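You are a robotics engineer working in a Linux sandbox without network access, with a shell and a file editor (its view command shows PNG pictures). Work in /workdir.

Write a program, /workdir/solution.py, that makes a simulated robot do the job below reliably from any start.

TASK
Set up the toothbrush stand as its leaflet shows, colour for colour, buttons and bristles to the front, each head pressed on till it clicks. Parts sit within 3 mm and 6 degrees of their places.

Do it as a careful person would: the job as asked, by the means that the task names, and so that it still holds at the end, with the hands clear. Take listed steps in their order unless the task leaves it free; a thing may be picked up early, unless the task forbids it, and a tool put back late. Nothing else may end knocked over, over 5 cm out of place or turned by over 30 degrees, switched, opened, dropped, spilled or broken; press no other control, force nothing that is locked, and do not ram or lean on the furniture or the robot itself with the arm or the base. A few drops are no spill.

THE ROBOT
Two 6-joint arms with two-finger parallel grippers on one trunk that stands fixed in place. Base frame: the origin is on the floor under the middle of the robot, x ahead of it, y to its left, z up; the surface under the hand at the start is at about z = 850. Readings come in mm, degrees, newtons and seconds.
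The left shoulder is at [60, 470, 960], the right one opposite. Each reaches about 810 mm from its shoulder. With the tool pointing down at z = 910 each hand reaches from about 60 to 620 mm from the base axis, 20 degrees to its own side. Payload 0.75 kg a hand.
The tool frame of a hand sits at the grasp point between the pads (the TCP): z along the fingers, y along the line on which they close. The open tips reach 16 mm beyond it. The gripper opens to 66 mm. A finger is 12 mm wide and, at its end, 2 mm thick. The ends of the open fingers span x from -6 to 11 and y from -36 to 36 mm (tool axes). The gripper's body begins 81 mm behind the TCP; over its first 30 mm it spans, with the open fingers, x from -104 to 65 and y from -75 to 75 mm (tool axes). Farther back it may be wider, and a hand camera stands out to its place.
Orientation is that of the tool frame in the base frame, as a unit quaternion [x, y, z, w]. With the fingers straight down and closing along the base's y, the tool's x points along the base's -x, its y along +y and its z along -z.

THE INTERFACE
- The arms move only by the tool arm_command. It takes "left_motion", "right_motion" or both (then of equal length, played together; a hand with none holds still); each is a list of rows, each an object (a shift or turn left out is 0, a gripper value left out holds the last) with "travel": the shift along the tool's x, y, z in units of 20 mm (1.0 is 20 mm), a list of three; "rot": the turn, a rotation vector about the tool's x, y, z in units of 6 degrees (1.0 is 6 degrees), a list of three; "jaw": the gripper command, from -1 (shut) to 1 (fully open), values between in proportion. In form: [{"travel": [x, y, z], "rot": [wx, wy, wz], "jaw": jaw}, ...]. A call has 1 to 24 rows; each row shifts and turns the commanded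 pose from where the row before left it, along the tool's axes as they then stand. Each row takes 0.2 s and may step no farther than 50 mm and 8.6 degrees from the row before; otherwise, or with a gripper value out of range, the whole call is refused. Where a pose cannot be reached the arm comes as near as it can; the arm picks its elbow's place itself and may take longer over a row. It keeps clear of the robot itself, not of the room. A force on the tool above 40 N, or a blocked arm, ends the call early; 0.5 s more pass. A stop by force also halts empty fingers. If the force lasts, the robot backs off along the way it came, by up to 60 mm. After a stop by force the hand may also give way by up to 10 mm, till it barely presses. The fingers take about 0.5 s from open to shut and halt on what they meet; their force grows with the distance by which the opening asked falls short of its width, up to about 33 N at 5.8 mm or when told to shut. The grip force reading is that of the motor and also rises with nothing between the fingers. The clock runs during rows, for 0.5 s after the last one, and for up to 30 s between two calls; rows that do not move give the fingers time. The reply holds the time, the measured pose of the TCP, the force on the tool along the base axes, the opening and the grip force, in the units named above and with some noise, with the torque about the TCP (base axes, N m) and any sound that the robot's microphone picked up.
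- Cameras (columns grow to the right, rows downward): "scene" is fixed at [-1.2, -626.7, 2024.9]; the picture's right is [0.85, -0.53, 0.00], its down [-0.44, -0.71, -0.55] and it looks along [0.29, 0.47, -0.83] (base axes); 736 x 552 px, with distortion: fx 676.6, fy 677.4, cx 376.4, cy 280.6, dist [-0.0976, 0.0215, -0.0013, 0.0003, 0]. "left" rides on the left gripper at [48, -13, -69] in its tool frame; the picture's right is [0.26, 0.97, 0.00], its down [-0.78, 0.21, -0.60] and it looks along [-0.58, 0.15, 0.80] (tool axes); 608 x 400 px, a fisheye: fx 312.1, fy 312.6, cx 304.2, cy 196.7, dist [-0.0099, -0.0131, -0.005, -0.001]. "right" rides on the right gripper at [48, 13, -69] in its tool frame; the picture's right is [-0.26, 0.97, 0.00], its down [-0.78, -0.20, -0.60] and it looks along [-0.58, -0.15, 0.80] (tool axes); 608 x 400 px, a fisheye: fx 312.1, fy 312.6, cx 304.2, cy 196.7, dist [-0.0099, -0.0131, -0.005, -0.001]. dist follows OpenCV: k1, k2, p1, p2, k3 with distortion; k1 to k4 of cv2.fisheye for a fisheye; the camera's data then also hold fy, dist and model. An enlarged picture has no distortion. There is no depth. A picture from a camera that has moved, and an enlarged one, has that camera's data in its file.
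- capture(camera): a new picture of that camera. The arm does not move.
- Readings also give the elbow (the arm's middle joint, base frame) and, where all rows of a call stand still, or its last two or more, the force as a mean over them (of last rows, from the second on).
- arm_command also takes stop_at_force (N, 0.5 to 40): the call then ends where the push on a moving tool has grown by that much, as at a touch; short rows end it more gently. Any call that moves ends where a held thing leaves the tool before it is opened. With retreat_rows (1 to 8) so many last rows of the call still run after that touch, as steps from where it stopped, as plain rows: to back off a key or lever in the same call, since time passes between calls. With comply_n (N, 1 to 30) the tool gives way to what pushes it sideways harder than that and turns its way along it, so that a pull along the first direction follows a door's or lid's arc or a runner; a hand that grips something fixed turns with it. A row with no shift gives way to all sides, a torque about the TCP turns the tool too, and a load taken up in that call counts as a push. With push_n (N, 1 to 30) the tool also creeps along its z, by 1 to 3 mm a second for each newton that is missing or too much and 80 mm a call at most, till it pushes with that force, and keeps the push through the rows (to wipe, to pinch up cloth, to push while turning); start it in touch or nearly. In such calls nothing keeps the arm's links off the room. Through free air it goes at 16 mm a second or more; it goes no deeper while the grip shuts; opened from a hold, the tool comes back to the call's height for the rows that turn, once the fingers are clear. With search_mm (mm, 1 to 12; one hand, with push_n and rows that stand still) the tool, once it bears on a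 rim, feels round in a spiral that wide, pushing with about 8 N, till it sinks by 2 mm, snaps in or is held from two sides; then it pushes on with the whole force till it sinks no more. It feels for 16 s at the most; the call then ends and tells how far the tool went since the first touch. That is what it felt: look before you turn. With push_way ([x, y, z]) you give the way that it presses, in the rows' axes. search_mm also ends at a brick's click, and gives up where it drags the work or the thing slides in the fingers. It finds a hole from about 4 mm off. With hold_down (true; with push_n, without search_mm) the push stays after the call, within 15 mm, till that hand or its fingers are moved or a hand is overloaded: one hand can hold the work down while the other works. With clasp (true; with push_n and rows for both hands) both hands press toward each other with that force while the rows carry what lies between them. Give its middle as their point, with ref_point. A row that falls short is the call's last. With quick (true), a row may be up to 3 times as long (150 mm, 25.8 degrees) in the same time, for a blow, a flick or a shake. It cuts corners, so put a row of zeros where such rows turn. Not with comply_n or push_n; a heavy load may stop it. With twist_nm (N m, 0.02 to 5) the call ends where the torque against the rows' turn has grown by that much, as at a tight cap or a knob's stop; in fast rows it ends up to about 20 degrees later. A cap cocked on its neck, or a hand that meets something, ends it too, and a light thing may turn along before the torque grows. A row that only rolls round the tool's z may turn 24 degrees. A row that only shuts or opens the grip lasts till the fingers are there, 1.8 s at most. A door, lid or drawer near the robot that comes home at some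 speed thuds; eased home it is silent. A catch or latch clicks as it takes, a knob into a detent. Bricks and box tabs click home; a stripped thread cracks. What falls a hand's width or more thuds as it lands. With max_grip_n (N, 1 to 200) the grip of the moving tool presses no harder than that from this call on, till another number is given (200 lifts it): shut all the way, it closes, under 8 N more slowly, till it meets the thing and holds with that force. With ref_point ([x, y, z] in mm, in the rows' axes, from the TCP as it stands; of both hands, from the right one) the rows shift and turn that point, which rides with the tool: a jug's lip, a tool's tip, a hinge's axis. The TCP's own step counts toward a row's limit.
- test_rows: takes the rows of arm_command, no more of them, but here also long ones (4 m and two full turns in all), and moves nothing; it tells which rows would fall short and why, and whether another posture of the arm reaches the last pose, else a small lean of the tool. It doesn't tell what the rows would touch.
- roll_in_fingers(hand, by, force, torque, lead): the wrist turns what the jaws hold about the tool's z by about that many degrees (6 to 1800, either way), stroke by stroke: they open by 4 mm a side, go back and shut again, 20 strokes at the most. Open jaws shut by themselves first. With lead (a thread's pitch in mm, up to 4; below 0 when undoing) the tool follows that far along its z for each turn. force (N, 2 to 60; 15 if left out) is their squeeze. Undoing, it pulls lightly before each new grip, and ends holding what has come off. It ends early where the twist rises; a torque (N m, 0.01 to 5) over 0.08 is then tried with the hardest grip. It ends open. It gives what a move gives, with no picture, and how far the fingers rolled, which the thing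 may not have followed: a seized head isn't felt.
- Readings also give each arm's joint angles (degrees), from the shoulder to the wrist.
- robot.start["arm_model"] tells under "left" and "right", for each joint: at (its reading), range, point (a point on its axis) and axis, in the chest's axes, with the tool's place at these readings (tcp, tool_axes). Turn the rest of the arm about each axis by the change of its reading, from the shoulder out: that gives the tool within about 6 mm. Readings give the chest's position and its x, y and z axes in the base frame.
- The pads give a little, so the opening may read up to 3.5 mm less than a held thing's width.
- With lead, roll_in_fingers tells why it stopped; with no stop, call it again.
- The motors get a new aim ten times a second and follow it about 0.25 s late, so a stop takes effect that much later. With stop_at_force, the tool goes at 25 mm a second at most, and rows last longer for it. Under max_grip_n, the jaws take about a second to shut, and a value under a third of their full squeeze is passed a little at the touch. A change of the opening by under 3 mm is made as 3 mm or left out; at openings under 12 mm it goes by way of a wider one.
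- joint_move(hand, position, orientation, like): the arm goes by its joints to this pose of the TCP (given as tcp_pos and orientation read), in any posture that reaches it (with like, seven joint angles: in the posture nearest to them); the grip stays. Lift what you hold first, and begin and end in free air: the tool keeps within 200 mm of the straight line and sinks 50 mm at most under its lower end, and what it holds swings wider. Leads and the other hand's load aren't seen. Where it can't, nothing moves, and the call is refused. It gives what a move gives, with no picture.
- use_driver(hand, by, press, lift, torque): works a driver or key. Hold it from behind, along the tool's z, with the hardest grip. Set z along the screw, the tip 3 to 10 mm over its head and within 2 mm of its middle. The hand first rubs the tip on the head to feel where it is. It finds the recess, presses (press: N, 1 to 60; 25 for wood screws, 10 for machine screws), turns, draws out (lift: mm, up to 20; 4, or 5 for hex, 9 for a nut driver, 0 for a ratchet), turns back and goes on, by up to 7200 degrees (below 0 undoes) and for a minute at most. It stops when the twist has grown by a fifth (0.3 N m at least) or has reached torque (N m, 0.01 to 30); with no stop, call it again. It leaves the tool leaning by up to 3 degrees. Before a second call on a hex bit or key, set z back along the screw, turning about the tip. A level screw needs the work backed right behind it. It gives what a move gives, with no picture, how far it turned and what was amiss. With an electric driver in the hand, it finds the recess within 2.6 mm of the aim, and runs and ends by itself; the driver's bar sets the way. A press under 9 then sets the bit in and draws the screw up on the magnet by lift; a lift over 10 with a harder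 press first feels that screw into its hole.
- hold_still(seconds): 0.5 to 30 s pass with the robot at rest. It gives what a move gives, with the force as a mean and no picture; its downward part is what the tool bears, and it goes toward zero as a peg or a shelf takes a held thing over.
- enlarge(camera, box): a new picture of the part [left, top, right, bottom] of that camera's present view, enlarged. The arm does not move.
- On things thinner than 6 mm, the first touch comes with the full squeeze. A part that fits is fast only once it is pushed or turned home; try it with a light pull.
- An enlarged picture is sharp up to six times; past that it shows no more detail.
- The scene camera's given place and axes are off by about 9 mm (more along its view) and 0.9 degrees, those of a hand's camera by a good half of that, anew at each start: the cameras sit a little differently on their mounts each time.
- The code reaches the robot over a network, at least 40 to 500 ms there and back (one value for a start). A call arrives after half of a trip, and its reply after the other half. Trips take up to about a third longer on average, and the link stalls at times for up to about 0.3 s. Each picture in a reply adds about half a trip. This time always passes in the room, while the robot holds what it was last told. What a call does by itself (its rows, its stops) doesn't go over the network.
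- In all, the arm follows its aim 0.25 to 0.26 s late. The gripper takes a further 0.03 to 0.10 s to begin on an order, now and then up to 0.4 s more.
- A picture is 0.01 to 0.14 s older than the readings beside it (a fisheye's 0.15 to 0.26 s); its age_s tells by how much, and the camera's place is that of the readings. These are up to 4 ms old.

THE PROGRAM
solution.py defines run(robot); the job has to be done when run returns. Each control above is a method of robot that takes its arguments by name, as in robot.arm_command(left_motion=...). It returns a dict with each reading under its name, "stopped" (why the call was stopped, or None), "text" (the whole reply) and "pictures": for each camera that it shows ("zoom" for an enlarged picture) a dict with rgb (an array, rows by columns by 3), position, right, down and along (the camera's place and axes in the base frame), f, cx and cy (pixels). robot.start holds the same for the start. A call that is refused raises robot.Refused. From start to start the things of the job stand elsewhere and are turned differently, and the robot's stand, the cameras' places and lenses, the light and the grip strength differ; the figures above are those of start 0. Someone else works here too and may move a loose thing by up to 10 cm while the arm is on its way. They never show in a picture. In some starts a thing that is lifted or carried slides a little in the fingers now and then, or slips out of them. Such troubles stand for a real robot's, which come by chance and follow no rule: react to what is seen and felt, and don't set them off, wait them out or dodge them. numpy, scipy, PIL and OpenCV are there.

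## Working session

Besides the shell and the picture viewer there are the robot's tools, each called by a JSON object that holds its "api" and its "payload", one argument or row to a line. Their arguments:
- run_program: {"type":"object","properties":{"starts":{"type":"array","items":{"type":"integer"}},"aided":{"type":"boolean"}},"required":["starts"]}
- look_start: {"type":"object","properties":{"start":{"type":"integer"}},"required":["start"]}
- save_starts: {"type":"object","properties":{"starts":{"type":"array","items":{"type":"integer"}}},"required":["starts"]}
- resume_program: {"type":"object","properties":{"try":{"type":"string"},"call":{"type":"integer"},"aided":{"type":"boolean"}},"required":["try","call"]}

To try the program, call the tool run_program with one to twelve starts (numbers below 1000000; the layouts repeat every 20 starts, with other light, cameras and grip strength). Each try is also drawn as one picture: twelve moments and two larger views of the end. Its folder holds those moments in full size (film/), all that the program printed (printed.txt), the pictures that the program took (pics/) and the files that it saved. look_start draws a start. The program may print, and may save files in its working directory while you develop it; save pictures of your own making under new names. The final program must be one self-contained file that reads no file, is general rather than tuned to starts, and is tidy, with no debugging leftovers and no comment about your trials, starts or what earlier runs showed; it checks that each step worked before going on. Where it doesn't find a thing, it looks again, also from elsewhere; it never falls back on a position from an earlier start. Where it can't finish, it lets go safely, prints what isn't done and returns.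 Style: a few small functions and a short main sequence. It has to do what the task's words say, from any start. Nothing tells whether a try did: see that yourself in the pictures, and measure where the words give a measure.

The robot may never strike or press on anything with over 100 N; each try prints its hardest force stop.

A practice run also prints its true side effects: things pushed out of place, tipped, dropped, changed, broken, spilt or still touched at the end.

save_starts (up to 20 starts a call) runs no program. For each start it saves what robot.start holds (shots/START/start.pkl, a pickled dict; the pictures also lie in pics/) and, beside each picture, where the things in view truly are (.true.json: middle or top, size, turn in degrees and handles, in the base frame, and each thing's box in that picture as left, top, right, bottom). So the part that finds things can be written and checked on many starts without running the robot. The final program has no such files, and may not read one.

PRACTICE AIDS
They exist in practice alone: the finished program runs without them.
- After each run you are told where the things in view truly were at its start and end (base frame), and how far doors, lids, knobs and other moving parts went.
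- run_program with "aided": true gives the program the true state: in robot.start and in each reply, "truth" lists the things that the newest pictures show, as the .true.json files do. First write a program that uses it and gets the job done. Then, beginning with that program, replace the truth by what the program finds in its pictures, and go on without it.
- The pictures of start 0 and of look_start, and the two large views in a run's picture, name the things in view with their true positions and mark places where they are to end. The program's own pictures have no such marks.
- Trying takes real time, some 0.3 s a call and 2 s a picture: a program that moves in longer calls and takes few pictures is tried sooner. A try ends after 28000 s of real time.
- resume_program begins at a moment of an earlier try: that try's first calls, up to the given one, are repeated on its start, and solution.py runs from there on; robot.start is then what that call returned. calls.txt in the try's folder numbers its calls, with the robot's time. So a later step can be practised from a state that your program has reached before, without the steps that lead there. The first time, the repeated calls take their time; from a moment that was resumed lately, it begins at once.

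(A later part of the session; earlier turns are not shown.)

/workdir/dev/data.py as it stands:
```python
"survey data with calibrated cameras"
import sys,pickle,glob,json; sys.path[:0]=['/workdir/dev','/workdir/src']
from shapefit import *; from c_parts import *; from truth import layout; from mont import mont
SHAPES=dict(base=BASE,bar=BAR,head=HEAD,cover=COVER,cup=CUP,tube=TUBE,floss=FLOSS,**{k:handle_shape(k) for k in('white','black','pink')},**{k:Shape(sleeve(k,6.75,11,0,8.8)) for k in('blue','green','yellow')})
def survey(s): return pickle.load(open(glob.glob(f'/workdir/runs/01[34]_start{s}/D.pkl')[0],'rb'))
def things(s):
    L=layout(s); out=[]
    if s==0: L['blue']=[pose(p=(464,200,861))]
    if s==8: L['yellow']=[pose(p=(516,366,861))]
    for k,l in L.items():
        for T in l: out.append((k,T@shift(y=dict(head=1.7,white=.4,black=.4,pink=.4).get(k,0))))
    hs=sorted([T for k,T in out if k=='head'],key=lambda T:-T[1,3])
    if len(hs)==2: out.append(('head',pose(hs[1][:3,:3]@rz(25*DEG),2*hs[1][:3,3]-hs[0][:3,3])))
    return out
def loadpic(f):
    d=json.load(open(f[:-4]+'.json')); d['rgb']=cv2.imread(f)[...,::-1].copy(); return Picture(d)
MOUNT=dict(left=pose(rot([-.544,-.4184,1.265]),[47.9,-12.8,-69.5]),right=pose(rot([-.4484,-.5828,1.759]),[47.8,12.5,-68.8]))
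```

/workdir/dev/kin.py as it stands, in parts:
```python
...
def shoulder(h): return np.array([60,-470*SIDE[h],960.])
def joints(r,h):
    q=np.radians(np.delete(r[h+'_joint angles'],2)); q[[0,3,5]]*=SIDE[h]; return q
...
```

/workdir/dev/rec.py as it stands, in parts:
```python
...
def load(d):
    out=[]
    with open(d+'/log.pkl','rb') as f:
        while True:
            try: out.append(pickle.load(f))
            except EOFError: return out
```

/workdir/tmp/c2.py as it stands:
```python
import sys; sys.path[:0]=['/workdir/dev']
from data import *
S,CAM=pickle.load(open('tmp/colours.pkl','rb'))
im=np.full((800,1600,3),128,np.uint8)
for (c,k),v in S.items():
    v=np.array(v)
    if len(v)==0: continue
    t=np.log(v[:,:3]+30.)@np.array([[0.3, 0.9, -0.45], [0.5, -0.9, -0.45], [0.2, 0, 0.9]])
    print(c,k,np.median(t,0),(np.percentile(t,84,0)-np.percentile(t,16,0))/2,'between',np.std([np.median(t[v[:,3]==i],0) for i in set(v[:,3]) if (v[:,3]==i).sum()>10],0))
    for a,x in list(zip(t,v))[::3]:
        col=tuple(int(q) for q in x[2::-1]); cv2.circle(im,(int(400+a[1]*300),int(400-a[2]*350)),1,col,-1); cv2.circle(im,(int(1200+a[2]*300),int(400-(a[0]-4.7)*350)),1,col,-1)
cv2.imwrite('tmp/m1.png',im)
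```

View /workdir/tmp/m1.png

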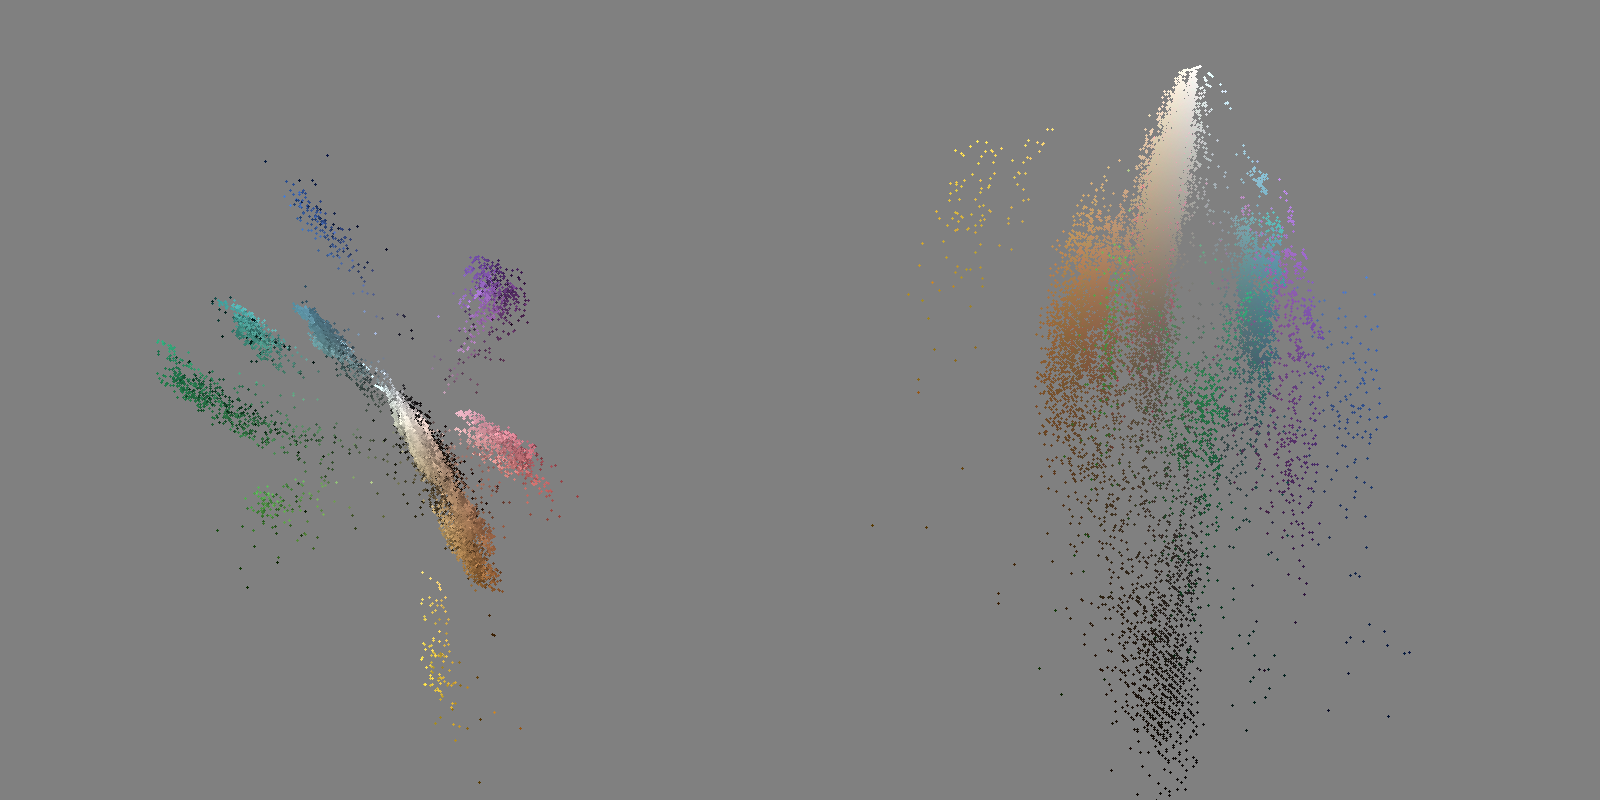

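```bash
cd /workdir
cat runs/008_start10/solution.py | head -50; cat > tmp/s1.py <<'E'
import sys,pickle; sys.path[:0]=['/workdir/dev']
from data import *; import kin
def frames(h,q):
    A=kin.rz(q[0]); s=kin.shoulder(h); e=s+A@kin.ry(q[1]+kin.BEND)[:,2]*kin.UPPER
    B=A@kin.ry(q[1]+q[2]); w=e+B[:,2]*kin.FORE; C=B@kin.rz(q[3]); D=C@kin.ry(q[4]); R=D@kin.rz(q[5])
    return np.array([s,s,e,w,w,w]),np.array([[0,0,1],A[:,1],A[:,1],B[:,2],C[:,1],D[:,2]]),R
def tau(h,q,r):
    p,a,R=frames(h,q); t=kin.fk(h,q)[:3,3]; return np.cross(a,(t-p)/1000)@r[h+'_force']+a@r[h+'_wrist_torque']
def grav(h,q):
    p,a,R=frames(h,q); pts=[p[2],p[3],p[3]+R[:,2]*100,p[3]+R[:,0]*100]; out=np.zeros((6,4))
    arms=[p[2]-p[1],p[3]-p[2],R[:,2]*100,R[:,0]*100]; last=[1,2,5,5]
    for k in range(4):
        for j in range(last[k]+1): out[j,k]=a[j]@np.cross(arms[k]/1000,[0,0,-1])
    return out
if __name__=='__main__':
  for s in(10,19,4):
    D=pickle.load(open(f'runs/009_start{s}/D.pkl','rb'))
    for h in('left','right'):
        E=[];T=[];G=[]
        for a,q,r,p in D:
            if a==h: m=kin.joints(r,h); E.append(q-m); T.append(tau(h,m,r)); G.append(grav(h,m))
        E,T,G=map(np.array,(E,T,G)); o=[]
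        for j in range(6):
            A=np.c_[T[:,j],G[:,j]]; x=np.linalg.lstsq(A,E[:,j],rcond=1e-6)[0]; o.append(f'{j}: K={-1/x[0]:.0f} g={x[1:]/DEG} res={np.std(E[:,j]-A@x)/DEG:.2f}/{np.std(E[:,j])/DEG:.2f}')
        print(s,h,*o,sep='\n   ') if s!=19 else 0
E
python3 tmp/s1.py
```

```text
import sys,time,pickle; sys.path.insert(0,'/workdir/dev')
from kin import *; from rec import Rec
def run(robot):
    robot=Rec(robot); D=[]; t0=time.time()
    h='right'
    for B in [tool([400,-20,1060],53,50),tool([500,30,1120],49,62),tool([400,-280,1010],29,0)]:
        r=robot.joint_move(hand=h,position=list(B[:3,3]),orientation=list(Rot.from_matrix(B[:3,:3]).as_quat()))
        q0=ik(h,B); cmd=B; D.append((q0,r))
        amp=np.radians([1,1,1,1.5,1.5,1.5])
        for s in list(np.arange(0,1.01,.125))+list(np.arange(1,-1.01,-.1))+list(np.arange(-1,1.01,.1)):
            q=q0+amp*s; N=fk(h,q)
            r=robot.arm_command(right_motion=rows(cmd,N)); cmd=N; D.append((q,r))
    pickle.dump([(q,{k:v for k,v in r.items() if k.startswith('right_') or k=='clock'}) for q,r in D],open('D.pkl','wb'))
    print(time.time()-t0)
10
   left
   0: K=114 g=[0. 0. 0. 0.] res=0.28/0.36
   1: K=-164 g=[-0.48 -3.22  2.65 -1.55] res=0.31/0.34
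   2: K=229 g=[-0.   -1.46  0.24  1.02] res=0.17/0.39
   3: K=-152 g=[ 0.    0.   -7.56  0.08] res=0.21/0.33
   4: K=842 g=[-0.    0.   -4.   -0.72] res=0.14/0.18
   5: K=9 g=[ 0.    0.   -0.    1.64] res=0.33/0.46
10
   right
   0: K=246 g=[0. 0. 0. 0.] res=0.29/0.30
   1: K=-139 g=[ 1.37 -6.06  6.63 -5.3 ] res=0.38/0.47
   2: K=244 g=[-0.   -0.59 -0.66  0.99] res=0.22/0.39
   3: K=806 g=[-0.    0.   -8.29  1.11] res=0.22/0.36
   4: K=5369 g=[-0.    0.   -8.45  0.17] res=0.15/0.20
   5: K=7 g=[0.   0.   0.   1.36] res=0.25/0.42
4
   left
   0: K=197 g=[0. 0. 0. 0.] res=0.30/0.34
   1: K=-134 g=[ 2.01 -3.64  0.79 -1.01] res=0.31/0.41
   2: K=181 g=[ 0.   -1.6  -3.51  1.07] res=0.22/0.48
   3: K=-157 g=[ 0.    0.   -6.18  1.68] res=0.16/0.26
   4: K=2206 g=[ 0.    0.   -4.41 -0.57] res=0.15/0.18
   5: K=10 g=[ 0.    0.    0.   -2.76] res=0.25/0.40
4
   right
   0: K=105 g=[0. 0. 0. 0.] res=0.33/0.38
   1: K=-174 g=[ 1.15 -3.94  9.75 -2.47] res=0.33/0.38
   2: K=213 g=[ 0.   -2.59  2.72 -2.19] res=0.17/0.39
   3: K=-9629 g=[-0.    0.   -9.62  2.09] res=0.25/0.41
   4: K=-1205 g=[ 0.    0.   -2.62  0.91] res=0.22/0.23
   5: K=11 g=[ 0.    0.   -0.   -0.82] res=0.29/0.49
```

```bash
cd /workdir && ls -la . src dev tmp && wc -l src/*.py dev/*.py
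```

```text
.:
total 48
drwxr-xr-x  9 agent agent 4096 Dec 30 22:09 .
drwxr-xr-x 22 root  root  4096 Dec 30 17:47 ..
drwxr-xr-x  3 agent agent 4096 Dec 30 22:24 dev
-rw-r--r--  1 agent agent  850 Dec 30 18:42 mont.py
drwxr-xr-x  2 agent agent 4096 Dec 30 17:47 pics
drwxr-xr-x 49 agent agent 4096 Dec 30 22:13 runs
drwxr-xr-x 22 agent agent 4096 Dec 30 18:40 shots
-rw-r--r--  1 agent agent 1395 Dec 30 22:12 solution.py
drwxr-xr-x  2 agent agent 4096 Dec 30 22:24 src
drwxr-xr-x  3 agent agent 4096 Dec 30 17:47 start0
drwxr-xr-x  2 agent agent 4096 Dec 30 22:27 tmp

dev:
total 40
drwxr-xr-x 3 agent agent 4096 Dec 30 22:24 .
drwxr-xr-x 9 agent agent 4096 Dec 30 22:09 ..
drwxr-xr-x 2 agent agent 4096 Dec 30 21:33 __pycache__
-rw-r--r-- 1 agent agent 1191 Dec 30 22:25 data.py
-rw-r--r-- 1 agent agent 2855 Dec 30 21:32 kin.py
-rw-r--r-- 1 agent agent 2262 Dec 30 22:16 models.py
-rw-r--r-- 1 agent agent 1064 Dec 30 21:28 plot.py
-rw-r--r-- 1 agent agent  831 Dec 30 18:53 rec.py
-rw-r--r-- 1 agent agent 3368 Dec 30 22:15 shapefit.py
-rw-r--r-- 1 agent agent  866 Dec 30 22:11 truth.py

src:
total 32
drwxr-xr-x 2 agent agent 4096 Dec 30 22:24 .
drwxr-xr-x 9 agent agent 4096 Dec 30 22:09 ..
-rw-r--r-- 1 agent agent 1474 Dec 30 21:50 a_geo.py
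-rw-r--r-- 1 agent agent 3943 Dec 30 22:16 b_solid.py
-rw-r--r-- 1 agent agent 3166 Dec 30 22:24 c_parts.py
-rw-r--r-- 1 agent agent 9772 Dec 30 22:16 d_see.py

tmp:
total 7716
drwxr-xr-x 2 agent agent    4096 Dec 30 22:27 .
drwxr-xr-x 9 agent agent    4096 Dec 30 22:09 ..
-rw-r--r-- 1 agent agent    1029 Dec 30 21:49 a.py
-rw-r--r-- 1 agent agent     973 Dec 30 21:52 b2.py
-rw-r--r-- 1 agent agent    1326 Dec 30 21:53 b3.py
-rw-r--r-- 1 agent agent    2126 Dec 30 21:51 base.py
-rw-r--r-- 1 agent agent    2488 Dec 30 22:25 c1.py
-rw-r--r-- 1 agent agent     722 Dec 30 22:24 c2.py
-rw-r--r-- 1 agent agent 4007580 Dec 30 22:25 colours.pkl
-rw-r--r-- 1 agent agent    1782 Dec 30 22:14 f1.py
-rw-r--r-- 1 agent agent     939 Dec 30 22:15 f2.py
-rw-r--r-- 1 agent agent     341 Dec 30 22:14 g1.py
-rw-r--r-- 1 agent agent    1306 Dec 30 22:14 g2.py
-rw-r--r-- 1 agent agent    2299 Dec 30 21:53 k1.py
-rw-r--r-- 1 agent agent  206265 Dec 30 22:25 m1.png
-rw-r--r-- 1 agent agent 3369172 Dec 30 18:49 m2.png
-rw-r--r-- 1 agent agent    1500 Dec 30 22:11 ortho.py
-rw-r--r-- 1 agent agent    1706 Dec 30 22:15 p1.py
-rw-r--r-- 1 agent agent    2486 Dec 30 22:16 p2.py
-rw-r--r-- 1 agent agent    1377 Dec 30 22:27 s1.py
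-rw-r--r-- 1 agent agent  241350 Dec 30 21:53 views.pkl
   77 src/a_geo.py
   87 src/b_solid.py
   58 src/c_parts.py
  187 src/d_see.py
   17 dev/data.py
   54 dev/kin.py
   28 dev/models.py
   17 dev/plot.py
   19 dev/rec.py
   53 dev/shapefit.py
   14 dev/truth.py
  611 total
```

```bash
cd /workdir && cat src/a_geo.py src/b_solid.py src/c_parts.py
```

```text
import itertools

import cv2
import numpy as np
from scipy.linalg import block_diag
from scipy.spatial import ConvexHull
from scipy.spatial.transform import Rotation

DEG = np.pi / 180
UP = np.array([0.0, 0.0, 1.0])
TABLE = 850.0


# ---------------------------------------------------------------- poses

def rot(vector):
    return cv2.Rodrigues(np.asarray(vector, float))[0]


def ry(a):
    c, s = np.cos(a), np.sin(a)
    return np.array([[c, 0, s], [0, 1, 0], [-s, 0, c]])


def rz(a):
    c, s = np.cos(a), np.sin(a)
    return np.array([[c, -s, 0], [s, c, 0], [0, 0, 1]])


def rotvec(T):
    return Rotation.from_matrix(T[:3, :3]).as_rotvec()


def pose(R=np.eye(3), p=(0, 0, 0)):
    T = np.eye(4)
    T[:3, :3], T[:3, 3] = R, p
    return T


def shift(x=0.0, y=0.0, z=0.0):
    return pose(p=(x, y, z))


def inv(T):
    return pose(T[:3, :3].T, -T[:3, :3].T @ T[:3, 3])


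def apply(T, points):
    return np.asarray(points, float) @ T[:3, :3].T + T[:3, 3]


def nudged(T, d):
    """T shifted by d[:3] and turned by d[3:], both in its own axes."""
    return T @ pose(rot(d[3:]), d[:3])


def offset(A, B):
    """The nudge that takes A to B."""
    D = inv(A) @ B
    return np.r_[D[:3, 3], rotvec(D)]


def norm(v):
    return np.linalg.norm(v, axis=-1)


def wrap(angle, period=2 * np.pi):
    return (angle + period / 2) % period - period / 2


def heading(v):
    return np.arctan2(v[1], v[0])


def lean(T):
    return np.arccos(np.clip(T[2, 2], -1, 1))

from a_geo import *  # DEV

# ---------------------------------------------------------------- solids

class Solid:
    """The convex hull of some points, less any convex hollows. One without a colour only blocks and hides."""

    def __init__(self, points, colour="", holes=(), creases=True):
        self.points, self.colour = np.array(points, float), colour
        self.holes = [Solid(h, colour) for h in holes]
        hull = ConvexHull(self.points)
        faces = hull.equations
        self.planes = np.unique(faces.round(6), axis=0)
        self.middle = (self.points.min(0) + self.points.max(0)) / 2
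        self.radius = norm(self.points - self.middle).max()
        a, b = np.repeat(np.arange(len(faces)), 3), hull.neighbors.ravel()
        bend = (faces[a, :3] * faces[b, :3]).sum(1)
        real = (a < b) & (bend < 0.999999)
        self.ends = hull.simplices[:, [[1, 2], [2, 0], [0, 1]]].reshape(-1, 2)[real]
        self.sides = np.stack([faces[a[real]], faces[b[real]]], 1)
        self.sharp = (bend[real] < 0.6) & creases

    def span(self, starts, rays, grow):
        """The stretch of each ray that lies in the hull."""
        gap = starts @ self.planes[:, :3].T + self.planes[:, 3] - grow
        rate = rays @ self.planes[:, :3].T + 1e-12
        t = -gap / rate
        return np.where(rate < 0, t, 0).max(1).clip(0), np.where(rate > 0, t, 1).min(1).clip(None, 1)

    def hides(self, starts, rays, grow):
        t = (((self.middle - starts) * rays).sum(1) / (rays * rays).sum(1)).clip(0, 1)
        hit = norm(starts + t[:, None] * rays - self.middle) < self.radius + grow
        if hit.any():
            starts, rays = starts[hit], rays[hit]
            enter, leave = self.span(starts, rays, grow)
            solid = leave > enter
            for hole in self.holes:
                first, last = hole.span(starts, rays, 0.05 - min(grow, 0))
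                solid &= (first > enter) | (last < leave)
            hit[hit] = solid
        return hit

    def distance(self, points):
        return (points @ self.planes[:, :3].T + self.planes[:, 3]).max(-1)


class Shape:
    """A rigid thing made of solids."""

    def __init__(self, *solids):
        self.solids = solids
        self.points = np.vstack([s.points for s in solids])
        self.low, self.high = self.points.min(0), self.points.max(0)
        self.middle = (self.low + self.high) / 2
        self.radius = norm(self.points - self.middle).max()
        parts = [(s, 1) for s in solids] + [(h, -1) for s in solids for h in s.holes]
        self.ends = np.vstack([s.points[s.ends] for s, _ in parts])
        self.sides = np.vstack([s.sides for s, _ in parts])
        self.sharp = np.hstack([s.sharp for s, _ in parts])
        self.outer = np.hstack([np.full(len(s.ends), sign > 0) for s, sign in parts])
        self.colour = np.hstack([np.full(len(s.ends), s.colour) for s, _ in parts])

    def hides(self, points, eye, grow=-0.12):
        hidden = np.zeros(len(points), bool)
        for solid in self.solids:
            hidden |= solid.hides(points, eye - points, grow)
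        return hidden

    def distance(self, points):
        return np.min([s.distance(points) for s in self.solids], 0)


def lathe(*profile, at=(0, 0), n=36):
    """Points of a turned body; the profile lists (radius, height)."""
    a = np.arange(n) * 2 * np.pi / n
    return np.vstack([np.c_[at[0] + r * np.cos(a), at[1] + r * np.sin(a), np.full(n, z)] for r, z in profile])


def block(x, y, z0, z1, at=(0, 0), fillet=0.0):
    """Points of a box with half sizes x and y."""
    signs = np.array(list(itertools.product((-1, 1), repeat=3)))
    corners = signs * (np.array([x, y, (z1 - z0) / 2]) - fillet) + (*at, (z0 + z1) / 2)
    if not fillet:
        return corners
    arc = np.array([v for v in itertools.product(range(4), repeat=3) if sum(v) == 3])
    return (corners[:, None] + fillet * signs[:, None] * arc / norm(arc)[:, None]).reshape(-1, 3)

from b_solid import *  # DEV

# ---------------------------------------------------------------- the kit (mm; z up from the foot, front towards -y)

def turned(colour, *profile, **options):
    return Solid(lathe(*profile, **options), colour, creases=False)


def sleeve(colour, inner, outer, z0, z1, at=(0, 0)):
    return Solid(lathe((outer, z0), (outer, z1), at=at), colour, [lathe((inner, z0), (inner, z1), at=at)])


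def fence(x, y, wall, z1, at):
    return Solid(block(x + wall, y + wall, DECK, z1, at), "grey", [block(x, y, DECK, z1, at)])


def oval(x, y, z):
    return lathe((1, z)) * (x, y, 1)


def handle_shape(colour):
    button = lathe((5.1, 12), (5.1, 14.7), at=(0, 97.8), n=20)[:, [0, 2, 1]] * (1, -1, 1)
    return Shape(Solid(lathe((13.9, 0), (13.9, 123.5), (11, 136)), colour),
                 turned(colour, (6.45, 136), (6.45, 144.1), (5.55, 145)),
                 turned("steel", (2.15, 145), (2.15, 164.3), (1.55, 164.9), n=16),
                 Solid(button, "button", creases=False))


def finger(side, rear):
    """The end of a finger, or all of it, when the jaws are shut."""
    sections = [(16.5, -2.6, 7.2, 0, 1.6), (-30, -19.4, 16.1, 4.6, 22.5)]
    if rear:
        sections = [(-27, -18.8, 16, 4, 21.7), (-45, -27, 27, 5.5, 26), (-55, -30, 28, 6, 26), (-78, -24, 21, 6, 26)]
    return np.array([(x, side * y, z) for z, x0, x1, y0, y1 in sections for x in (x0, x1) for y in (y0, y1)])


def jaws_shape(width):
    return Shape(*[Solid(finger(side, rear) + (0, side * width / 2, 0), "" if rear else "black", creases=False)
                   for side in (1, -1) for rear in (False, True)])


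DECK = 22.0
ROW, CUP_AT, TUBE_AT, FLOSS_AT = (0, 27.9), (-78, -28.9), (0, -30), (75, -30)
BASE = Shape(Solid(block(120, 60, 1.8, DECK, fillet=4.3), "cream", creases=False),
             fence(96.05, 23.1, 2.75, 26.3, ROW), fence(22.1, 10.1, 2.65, 33.4, FLOSS_AT),
             sleeve("grey", 25, 28, DECK, 29.7, CUP_AT), sleeve("grey", 16.6, 19.8, DECK, 37.5, TUBE_AT),
             *[turned("grey", (3.95, DECK), (3.95, 28.5), (3.15, 29.3), at=(x, ROW[1]), n=20) for x in (-65, 0, 65)])
BAR = Shape(Solid(block(95, 22, 0, 18), "teal", [lathe((14.45, 0), (14.45, 18), at=(x, 0)) for x in (-65, 0, 65)]))
HEAD = Shape(turned("white", (7.65, 0), (7.65, 20.9), (4.05, 36)), turned("white", (3.65, 36), (3.65, 57), n=20),
             Solid(block(6.1, 3.1, 54.8, 76, (0, 0.55), 2.5), "white", creases=False),
             Solid(block(4.8, 4.5, 57.1, 74.3, (0, -6.5)), "white", creases=False),
             Solid(block(1.6, 4.6, 56.9, 74.5, (0, -6.6)), "bristle", creases=False))
COVER = Shape(Solid(block(10.3, 10.3, 0, 23.7), "slate", creases=False))
CUP = Shape(Solid(lathe((24, 0), (28, 80), n=48), "orange", [lathe((21.3, 3), (25.2, 80), n=48)]))
TUBE = Shape(turned("mint", (16, 0), (16, 19.1)), Solid(oval(15.4, 15.4, 19.1).tolist() + oval(15.4, 15.4, 24.9).tolist(), "white"),
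             Solid(np.vstack([oval(15.4, 15.4, 24.9), oval(19.7, 9.8, 69.2)]), "mint"),
             Solid(np.vstack([oval(19.7, 9.8, 69.2), oval(23.6, 0.8, 124)]), "white"))
FLOSS = Shape(Solid(block(20.9, 9, 0, 48, fillet=4.9), "purple", creases=False))
```

```bash
cd /workdir && cat src/d_see.py dev/kin.py dev/rec.py
```

```text
from b_solid import *  # DEV

# ---------------------------------------------------------------- pictures

class Picture:
    """A picture with its lens, and the edges in it."""

    def __init__(self, data):
        self.rgb = data["rgb"]
        self.place = pose(np.array([data["right"], data["down"], data["along"]]).T, data["position"])
        self.place[:3, :3] = rot(rotvec(self.place))
        self.model, self.dist = data.get("model"), data.get("dist")
        self.focal = np.array([data["f"], data.get("fy", data["f"])])
        self.centre = np.array([data["cx"], data["cy"]])
        self.size = np.array(self.rgb.shape[1::-1])
        level = np.log(self.rgb.astype(np.float32) + 30)
        self.tones = level @ np.float32([[0.3, 0.9, -0.45], [0.5, -0.9, -0.45], [0.2, 0, 0.9]])
        self.cache = {}

    def project(self, points):
        """Pixels of points given in the camera's axes."""
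        xy, z = points[..., :2], points[..., 2:]
        if self.model == "fisheye":
            r = norm(xy)[..., None] + 1e-9
            t = np.arctan2(r, z)
            xy = xy / r * t * np.polyval([*self.dist[::-1], 1], np.minimum(t, 1.2) ** 2)
        else:
            xy = xy / np.maximum(z, 1e-3)
            if self.model == "radial":
                xy = xy * np.polyval([*self.dist[1::-1], 1], np.minimum(norm(xy)[..., None], 1) ** 2)
        return self.centre + self.focal * xy

    def rays(self, pixels):
        """Unit directions of pixels in the camera's axes."""
        goal = (np.asarray(pixels, float) - self.centre) / self.focal
        r = t = norm(goal)[..., None] + 1e-9
        if self.model == "fisheye":
            for _ in range(6):
                t = r / np.polyval([*self.dist[::-1], 1], np.minimum(t, 1.2) ** 2)
        else:
            for _ in range(6 * (self.model == "radial")):
                t = r / np.polyval([*self.dist[1::-1], 1], t ** 2)
            t = np.arctan(t)
        return np.concatenate([goal / r * np.sin(t), np.cos(t)], -1)

    def holds(self, pixels, margin=3):
        inside = ((pixels > margin) & (pixels < self.size - 1 - margin)).all(-1)
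        if self.model == "fisheye":
            inside &= norm((pixels - self.centre) / self.focal) < 0.97
        return inside

    def edge_maps(self, level):
        """Edge strength across each of eight directions, spread over 2 ** level pixels."""
        if level not in self.cache:
            step = 2 ** max(level - 1, 0)
            tones = self.tones[::step, ::step] if level < 2 else cv2.GaussianBlur(self.tones, (0, 0), step / 3)[::step, ::step]
            gx, gy = (cv2.Sobel(tones, -1, i, 1 - i, scale=1 / 8) for i in (1, 0))
            xx, xy, yy = ((a * b).sum(2) for a, b in ((gx, gx), (gx, gy), (gy, gy)))
            maps = []
            for a in np.arange(8) * np.pi / 8:
                c, s = np.float32([np.cos(a), np.sin(a)])
                across = c * c * xx + 2 * c * s * xy + s * s * yy
                strength = across / (xx + yy + 0.03 ** 2)
                strength = strength * (across / (xx + yy + 1e-9)) ** 2
                if level:
                    strength = cv2.dilate(strength, np.ones((3, 3), np.uint8))
                maps.append(cv2.GaussianBlur(strength, (0, 0), 1.0 if level else 0.7))
            self.cache[level] = np.array(maps), step
        return self.cache[level]

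    def profiles(self, pixels, normals, reach):
        """Edge strength along each normal, in half-pixel steps."""
        steps = np.arange(-2 * reach - 2, 2 * reach + 3) / 2
        tones = 0
        for side in (-2, 0, 2):
            at = (pixels + side * normals[:, ::-1] * (1, -1))[:, None] + steps[:, None] * normals[:, None]
            tones = tones + cv2.remap(self.tones, at.astype(np.float32), None, cv2.INTER_CUBIC,
                                      borderMode=cv2.BORDER_REPLICATE) / 3
        return steps[1:-1], norm(tones[:, 2:] - tones[:, :-2])


class Outline:
    """Points on the edges of a shape that a picture should show, with the shape at T in the camera's axes."""

    def __init__(self, shape, T, picture, screens=(), count=300):
        eye = inv(T)[:3, 3]
        facing = shape.sides[..., :3] @ eye + shape.sides[..., 3] > 0
        rim = (facing[:, 0] != facing[:, 1]) & shape.outer
        edges = np.flatnonzero((rim | shape.sharp & (facing[:, 0] | ~shape.outer)) & (shape.colour != ""))
        a, b = shape.ends[edges, 0], shape.ends[edges, 1]
        pieces = np.ceil(norm(b - a) / 8).astype(int)
        edges, part = np.repeat(edges, pieces), np.concatenate([np.arange(n) for n in pieces])
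        way = np.repeat((b - a) / pieces[:, None], pieces, 0)
        a = np.repeat(a, pieces, 0) + way * part[:, None]
        ua, ub = picture.project(apply(T, a)), picture.project(apply(T, a + way))
        length = norm(ub - ua) * (picture.holds(ua, -20) & picture.holds(ub, -20) | picture.holds((ua + ub) / 2))
        run = np.cumsum(length)
        self.spacing = max(run[-1] / (2 * count), 1.5)
        at = np.arange(self.spacing / 2, run[-1], self.spacing)
        i = np.searchsorted(run, at)
        points = a[i] + way[i] * (1 - (run[i] - at) / length[i])[:, None]
        seen = picture.holds(picture.project(apply(T, points))) & ~shape.hides(points, eye)
        for other, S, grow in screens:
            if seen.any():
                seen[seen] = ~other.hides(apply(inv(S) @ T, points[seen]), inv(S)[:3, 3], grow)
        self.picture, self.points, self.edge = picture, points[seen], edges[i[seen]]
        self.way = way[i[seen]] / norm(way[i[seen]])[:, None]
        self.out = shape.sides[self.edge, :, :3].sum(1)
        self.rim, self.colour = rim[self.edge], shape.colour[self.edge]
        self.place(T)

    def place(self, T):
        """Pixels, outward normals and how the pixels move with a nudge of the shape."""
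        def pixels(points):
            return self.picture.project(apply(T, points))
        self.pixels = pixels(self.points)
        slope = np.stack([pixels(self.points + 0.01 * e) - self.pixels for e in np.eye(3)], 2) / 0.01
        self.motion = np.concatenate([slope, np.cross(self.points[:, None], slope)], 2)
        along, out = (np.einsum("nij,nj->ni", slope, v) for v in (self.way, self.out))
        normals = along[:, ::-1] * (1, -1) / (norm(along)[:, None] + 1e-9)
        self.normals = normals * np.where((normals * out).sum(1) < 0, -1, 1)[:, None]
        self.rate = np.einsum("ni,nij->nj", self.normals, self.motion)

    def scores(self, nudges, level):
        """How well the outline lies on edges after each nudge."""
        maps, step = self.picture.edge_maps(level)
        some = slice(None, None, len(self.points) // 150 + 1)
        at = (self.pixels[some] + np.tensordot(nudges, self.motion[some], (1, 2))) / step + 0.5
        u, v = at[..., 0].astype(int).clip(0, maps.shape[2] - 1), at[..., 1].astype(int).clip(0, maps.shape[1] - 1)
        way = np.round(heading(self.normals[some].T) * 8 / np.pi).astype(int) % 8
        return maps[way, v, u].mean(1)

    def misses(self, sigma):
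        """Distance along each normal to the likeliest edge, and the trust in it."""
        steps, strength = self.picture.profiles(self.pixels, self.normals, int(np.ceil(2.5 * sigma)))
        left, mid, right = strength[:, :-2], strength[:, 1:-1], strength[:, 2:]
        worth = (mid >= left) * (mid > right) * mid / (mid + 0.06) * np.exp(-0.5 * (steps[1:-1] / sigma) ** 2)
        n, k = np.arange(len(mid)), worth.argmax(1)
        left, mid, right = left[n, k], mid[n, k], right[n, k]
        miss = steps[1:-1][k] + 0.25 * ((left - right) / (left - 2 * mid + right - 1e-9)).clip(-1, 1)
        return miss, (worth[n, k] > 0) * mid ** 4 / (mid ** 4 + 0.05 ** 4)


def root(cov):
    values, vectors = np.linalg.eigh(cov)
    return vectors * np.sqrt(values.clip(0))


def search(shape, T, cov, picture, screens, rng):
    """Coarse to fine search for the pose whose outline lies best on the picture's edges."""
    L, z, spread = root(cov), np.zeros(6), np.eye(6) * 1.4
    for _ in range(7):
        outline = Outline(shape, nudged(T, L @ z), picture, screens, 150)
        if len(outline.points) < 15:
            break
        reach = np.sqrt(((outline.motion @ L @ spread) ** 2).sum((1, 2)).mean())
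        if reach < 1.0:
            break
        level = int(np.clip(np.log2(reach / 2.5) + 0.5, 0, 4))
        steps = np.vstack([np.zeros(6), rng.standard_normal((1500, 6)) @ spread.T])
        merit = outline.scores(steps @ L.T, level) - 0.002 * ((z + steps) ** 2).sum(1)
        best = steps[np.argsort(-merit)[:20]]
        z = z + best[0]
        spread = root(0.5 * (best - best[0]).T @ (best - best[0]) / 19 + 0.08 * spread @ spread.T)
    return z


def refine(shape, T, cov, z, picture, screens):
    """Least squares fit of the outline; gives the nudge, its information and the share of edges found."""
    L = root(cov)
    for n, sigma in enumerate((3.0, 2.0, 1.5, 1.2, 1.0, 1.0)):
        if n % 2 == 0:
            outline = Outline(shape, nudged(T, L @ z), picture, screens)
            if len(outline.points) < 15:
                return None
        outline.place(nudged(T, L @ z))
        miss, trust = outline.misses(sigma)
        A, step = outline.rate @ L, np.zeros(6)
        scale = picture.focal[0] / norm(apply(T, shape.middle))
        unit = min(outline.spacing / 25, 40 / len(miss)) / (0.35 ** 2 + (0.1 * scale) ** 2)
        for _ in range(3):
            weight = unit * trust / (1 + ((miss - A @ step) / (0.7 * sigma)) ** 2) ** 2
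            step = np.linalg.solve(A.T @ (weight[:, None] * A) + np.eye(6), A.T @ (weight * miss) - z)
        z = z + step
    found = (trust * (np.abs(miss - A @ step) < 1.0 + 0.1 * scale)).mean()
    return z, A.T @ (weight[:, None] * A), found, outline

import numpy as np
from scipy.spatial.transform import Rotation as Rot
SIDE={'left':-1,'right':1}
UPPER=np.hypot(300,59.55); BEND=np.arctan2(59.55,300); FORE=300.; HAND=199.8
LIM=np.radians([[-175,175],[-104,70],[2,178],[-175,175],[-105,126],[-175,175]])
def rx(a): c,s=np.cos(a),np.sin(a); return np.array([[1,0,0],[0,c,-s],[0,s,c]])
def ry(a): c,s=np.cos(a),np.sin(a); return np.array([[c,0,s],[0,1,0],[-s,0,c]])
def rz(a): c,s=np.cos(a),np.sin(a); return np.array([[c,-s,0],[s,c,0],[0,0,1]])
def pose(R=None,p=(0,0,0)):
    T=np.eye(4); T[:3,3]=p
    if R is not None: T[:3,:3]=R
    return T
def inv(T): return pose(T[:3,:3].T,-T[:3,:3].T@T[:3,3])
def rv(R): return Rot.from_matrix(R[:3,:3]).as_rotvec()
def rm(v): return Rot.from_rotvec(v).as_matrix()
def shoulder(h): return np.array([60,-470*SIDE[h],960.])
def joints(r,h):
    q=np.radians(np.delete(r[h+'_joint angles'],2)); q[[0,3,5]]*=SIDE[h]; return q
def fk(h,q):
    A=rz(q[0]); e=shoulder(h)+A@ry(q[1]+BEND)[:,2]*UPPER
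    B=A@ry(q[1]+q[2]); w=e+B[:,2]*FORE
    R=B@rz(q[3])@ry(q[4])@rz(q[5])
    return pose(R,w+R[:,2]*HAND)
def ik(h,T,flip=False):
    w=T[:3,3]-HAND*T[:3,2]-shoulder(h); d=np.linalg.norm(w)
    if d>=UPPER+FORE: return None
    az=np.arctan2(w[1],w[0]); pitch=np.arctan2(np.hypot(w[0],w[1]),w[2])
    a=np.arccos((UPPER**2+d*d-FORE**2)/(2*UPPER*d)); b=np.arccos((FORE**2+d*d-UPPER**2)/(2*FORE*d))
    M=(rz(az)@ry(pitch+b)).T@T[:3,:3]
    s=-1 if flip else 1
    q=np.array([az,pitch-a-BEND,a+b+BEND,np.arctan2(s*M[1,2],s*M[0,2]),s*np.arccos(np.clip(M[2,2],-1,1)),np.arctan2(s*M[2,1],-s*M[2,0])])
    return q
def read(r,h): return pose(Rot.from_quat(r[h+'_orientation']).as_matrix(),r[h+'_tcp_pos'])
def tool(p,az,tilt,spin=0):
    "fingers lean by tilt from straight down toward azimuth az (degrees)"
    return pose(rz(np.radians(az))@ry(np.radians(180-tilt))@rz(np.radians(spin)),p)
def campose(c): return pose(np.array([c['right'],c['down'],c['along']]).T,c['position'])
def rows(A,B,step=40,turn=7,n=None):
    v=rv(A[:3,:3].T@B[:3,:3]); d=B[:3,3]-A[:3,3]
    n=n or max(1,int(np.ceil(max(np.linalg.norm(d)/step,np.degrees(np.linalg.norm(v))/turn))))
    return [{'travel':list((A[:3,:3]@rm(v*k/n)).T@d/n/20),'rot':list(np.degrees(v)/n/6)} for k in range(n)]
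def project(c,P):
    "P in camera frame"
    x,y,z=np.moveaxis(np.asarray(P,float),-1,0)
    if c.get('model')=='fisheye':
        r=np.hypot(x,y)+1e-9; t=np.arctan2(r,z); k=c['dist']; s=t*(1+k[0]*t**2+k[1]*t**4+k[2]*t**6+k[3]*t**8)/r
        a,b=x*s,y*s
    else:
        a,b=x/z,y/z
        if c.get('model')=='radial':
            k1,k2,p1,p2,k3=c['dist']; r2=a*a+b*b; s=1+k1*r2+k2*r2*r2+k3*r2**3
            a,b=a*s+2*p1*a*b+p2*(r2+2*a*a),b*s+p1*(r2+2*b*b)+2*p2*a*b
    return np.stack([c['cx']+c['f']*a,c['cy']+c.get('fy',c['f'])*b],-1)
def apply(T,P): return np.asarray(P,float)@T[:3,:3].T+T[:3,3]
import pickle, numpy as np
class Rec:
    "wraps robot, logs every call (without pixels)"
    def __init__(s,robot):
        s._r=robot; s.start=robot.start; s.Refused=robot.Refused; s.log=[]; s.f=open('log.pkl','wb'); s._put('start',{},robot.start)
    def _put(s,name,kw,r):
        d={k:v for k,v in r.items() if k not in('pictures','scene','left','right','zoom')}
        d['pictures']={c:{k:v for k,v in p.items() if k!='rgb'} for c,p in r.get('pictures',{}).items()}
        pickle.dump((name,kw,d),s.f); s.f.flush()
    def __getattr__(s,name):
        def call(**kw):
            r=getattr(s._r,name)(**kw); s._put(name,kw,r); return r
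        return call
def load(d):
    out=[]
    with open(d+'/log.pkl','rb') as f:
        while True:
            try: out.append(pickle.load(f))
            except EOFError: return out
```

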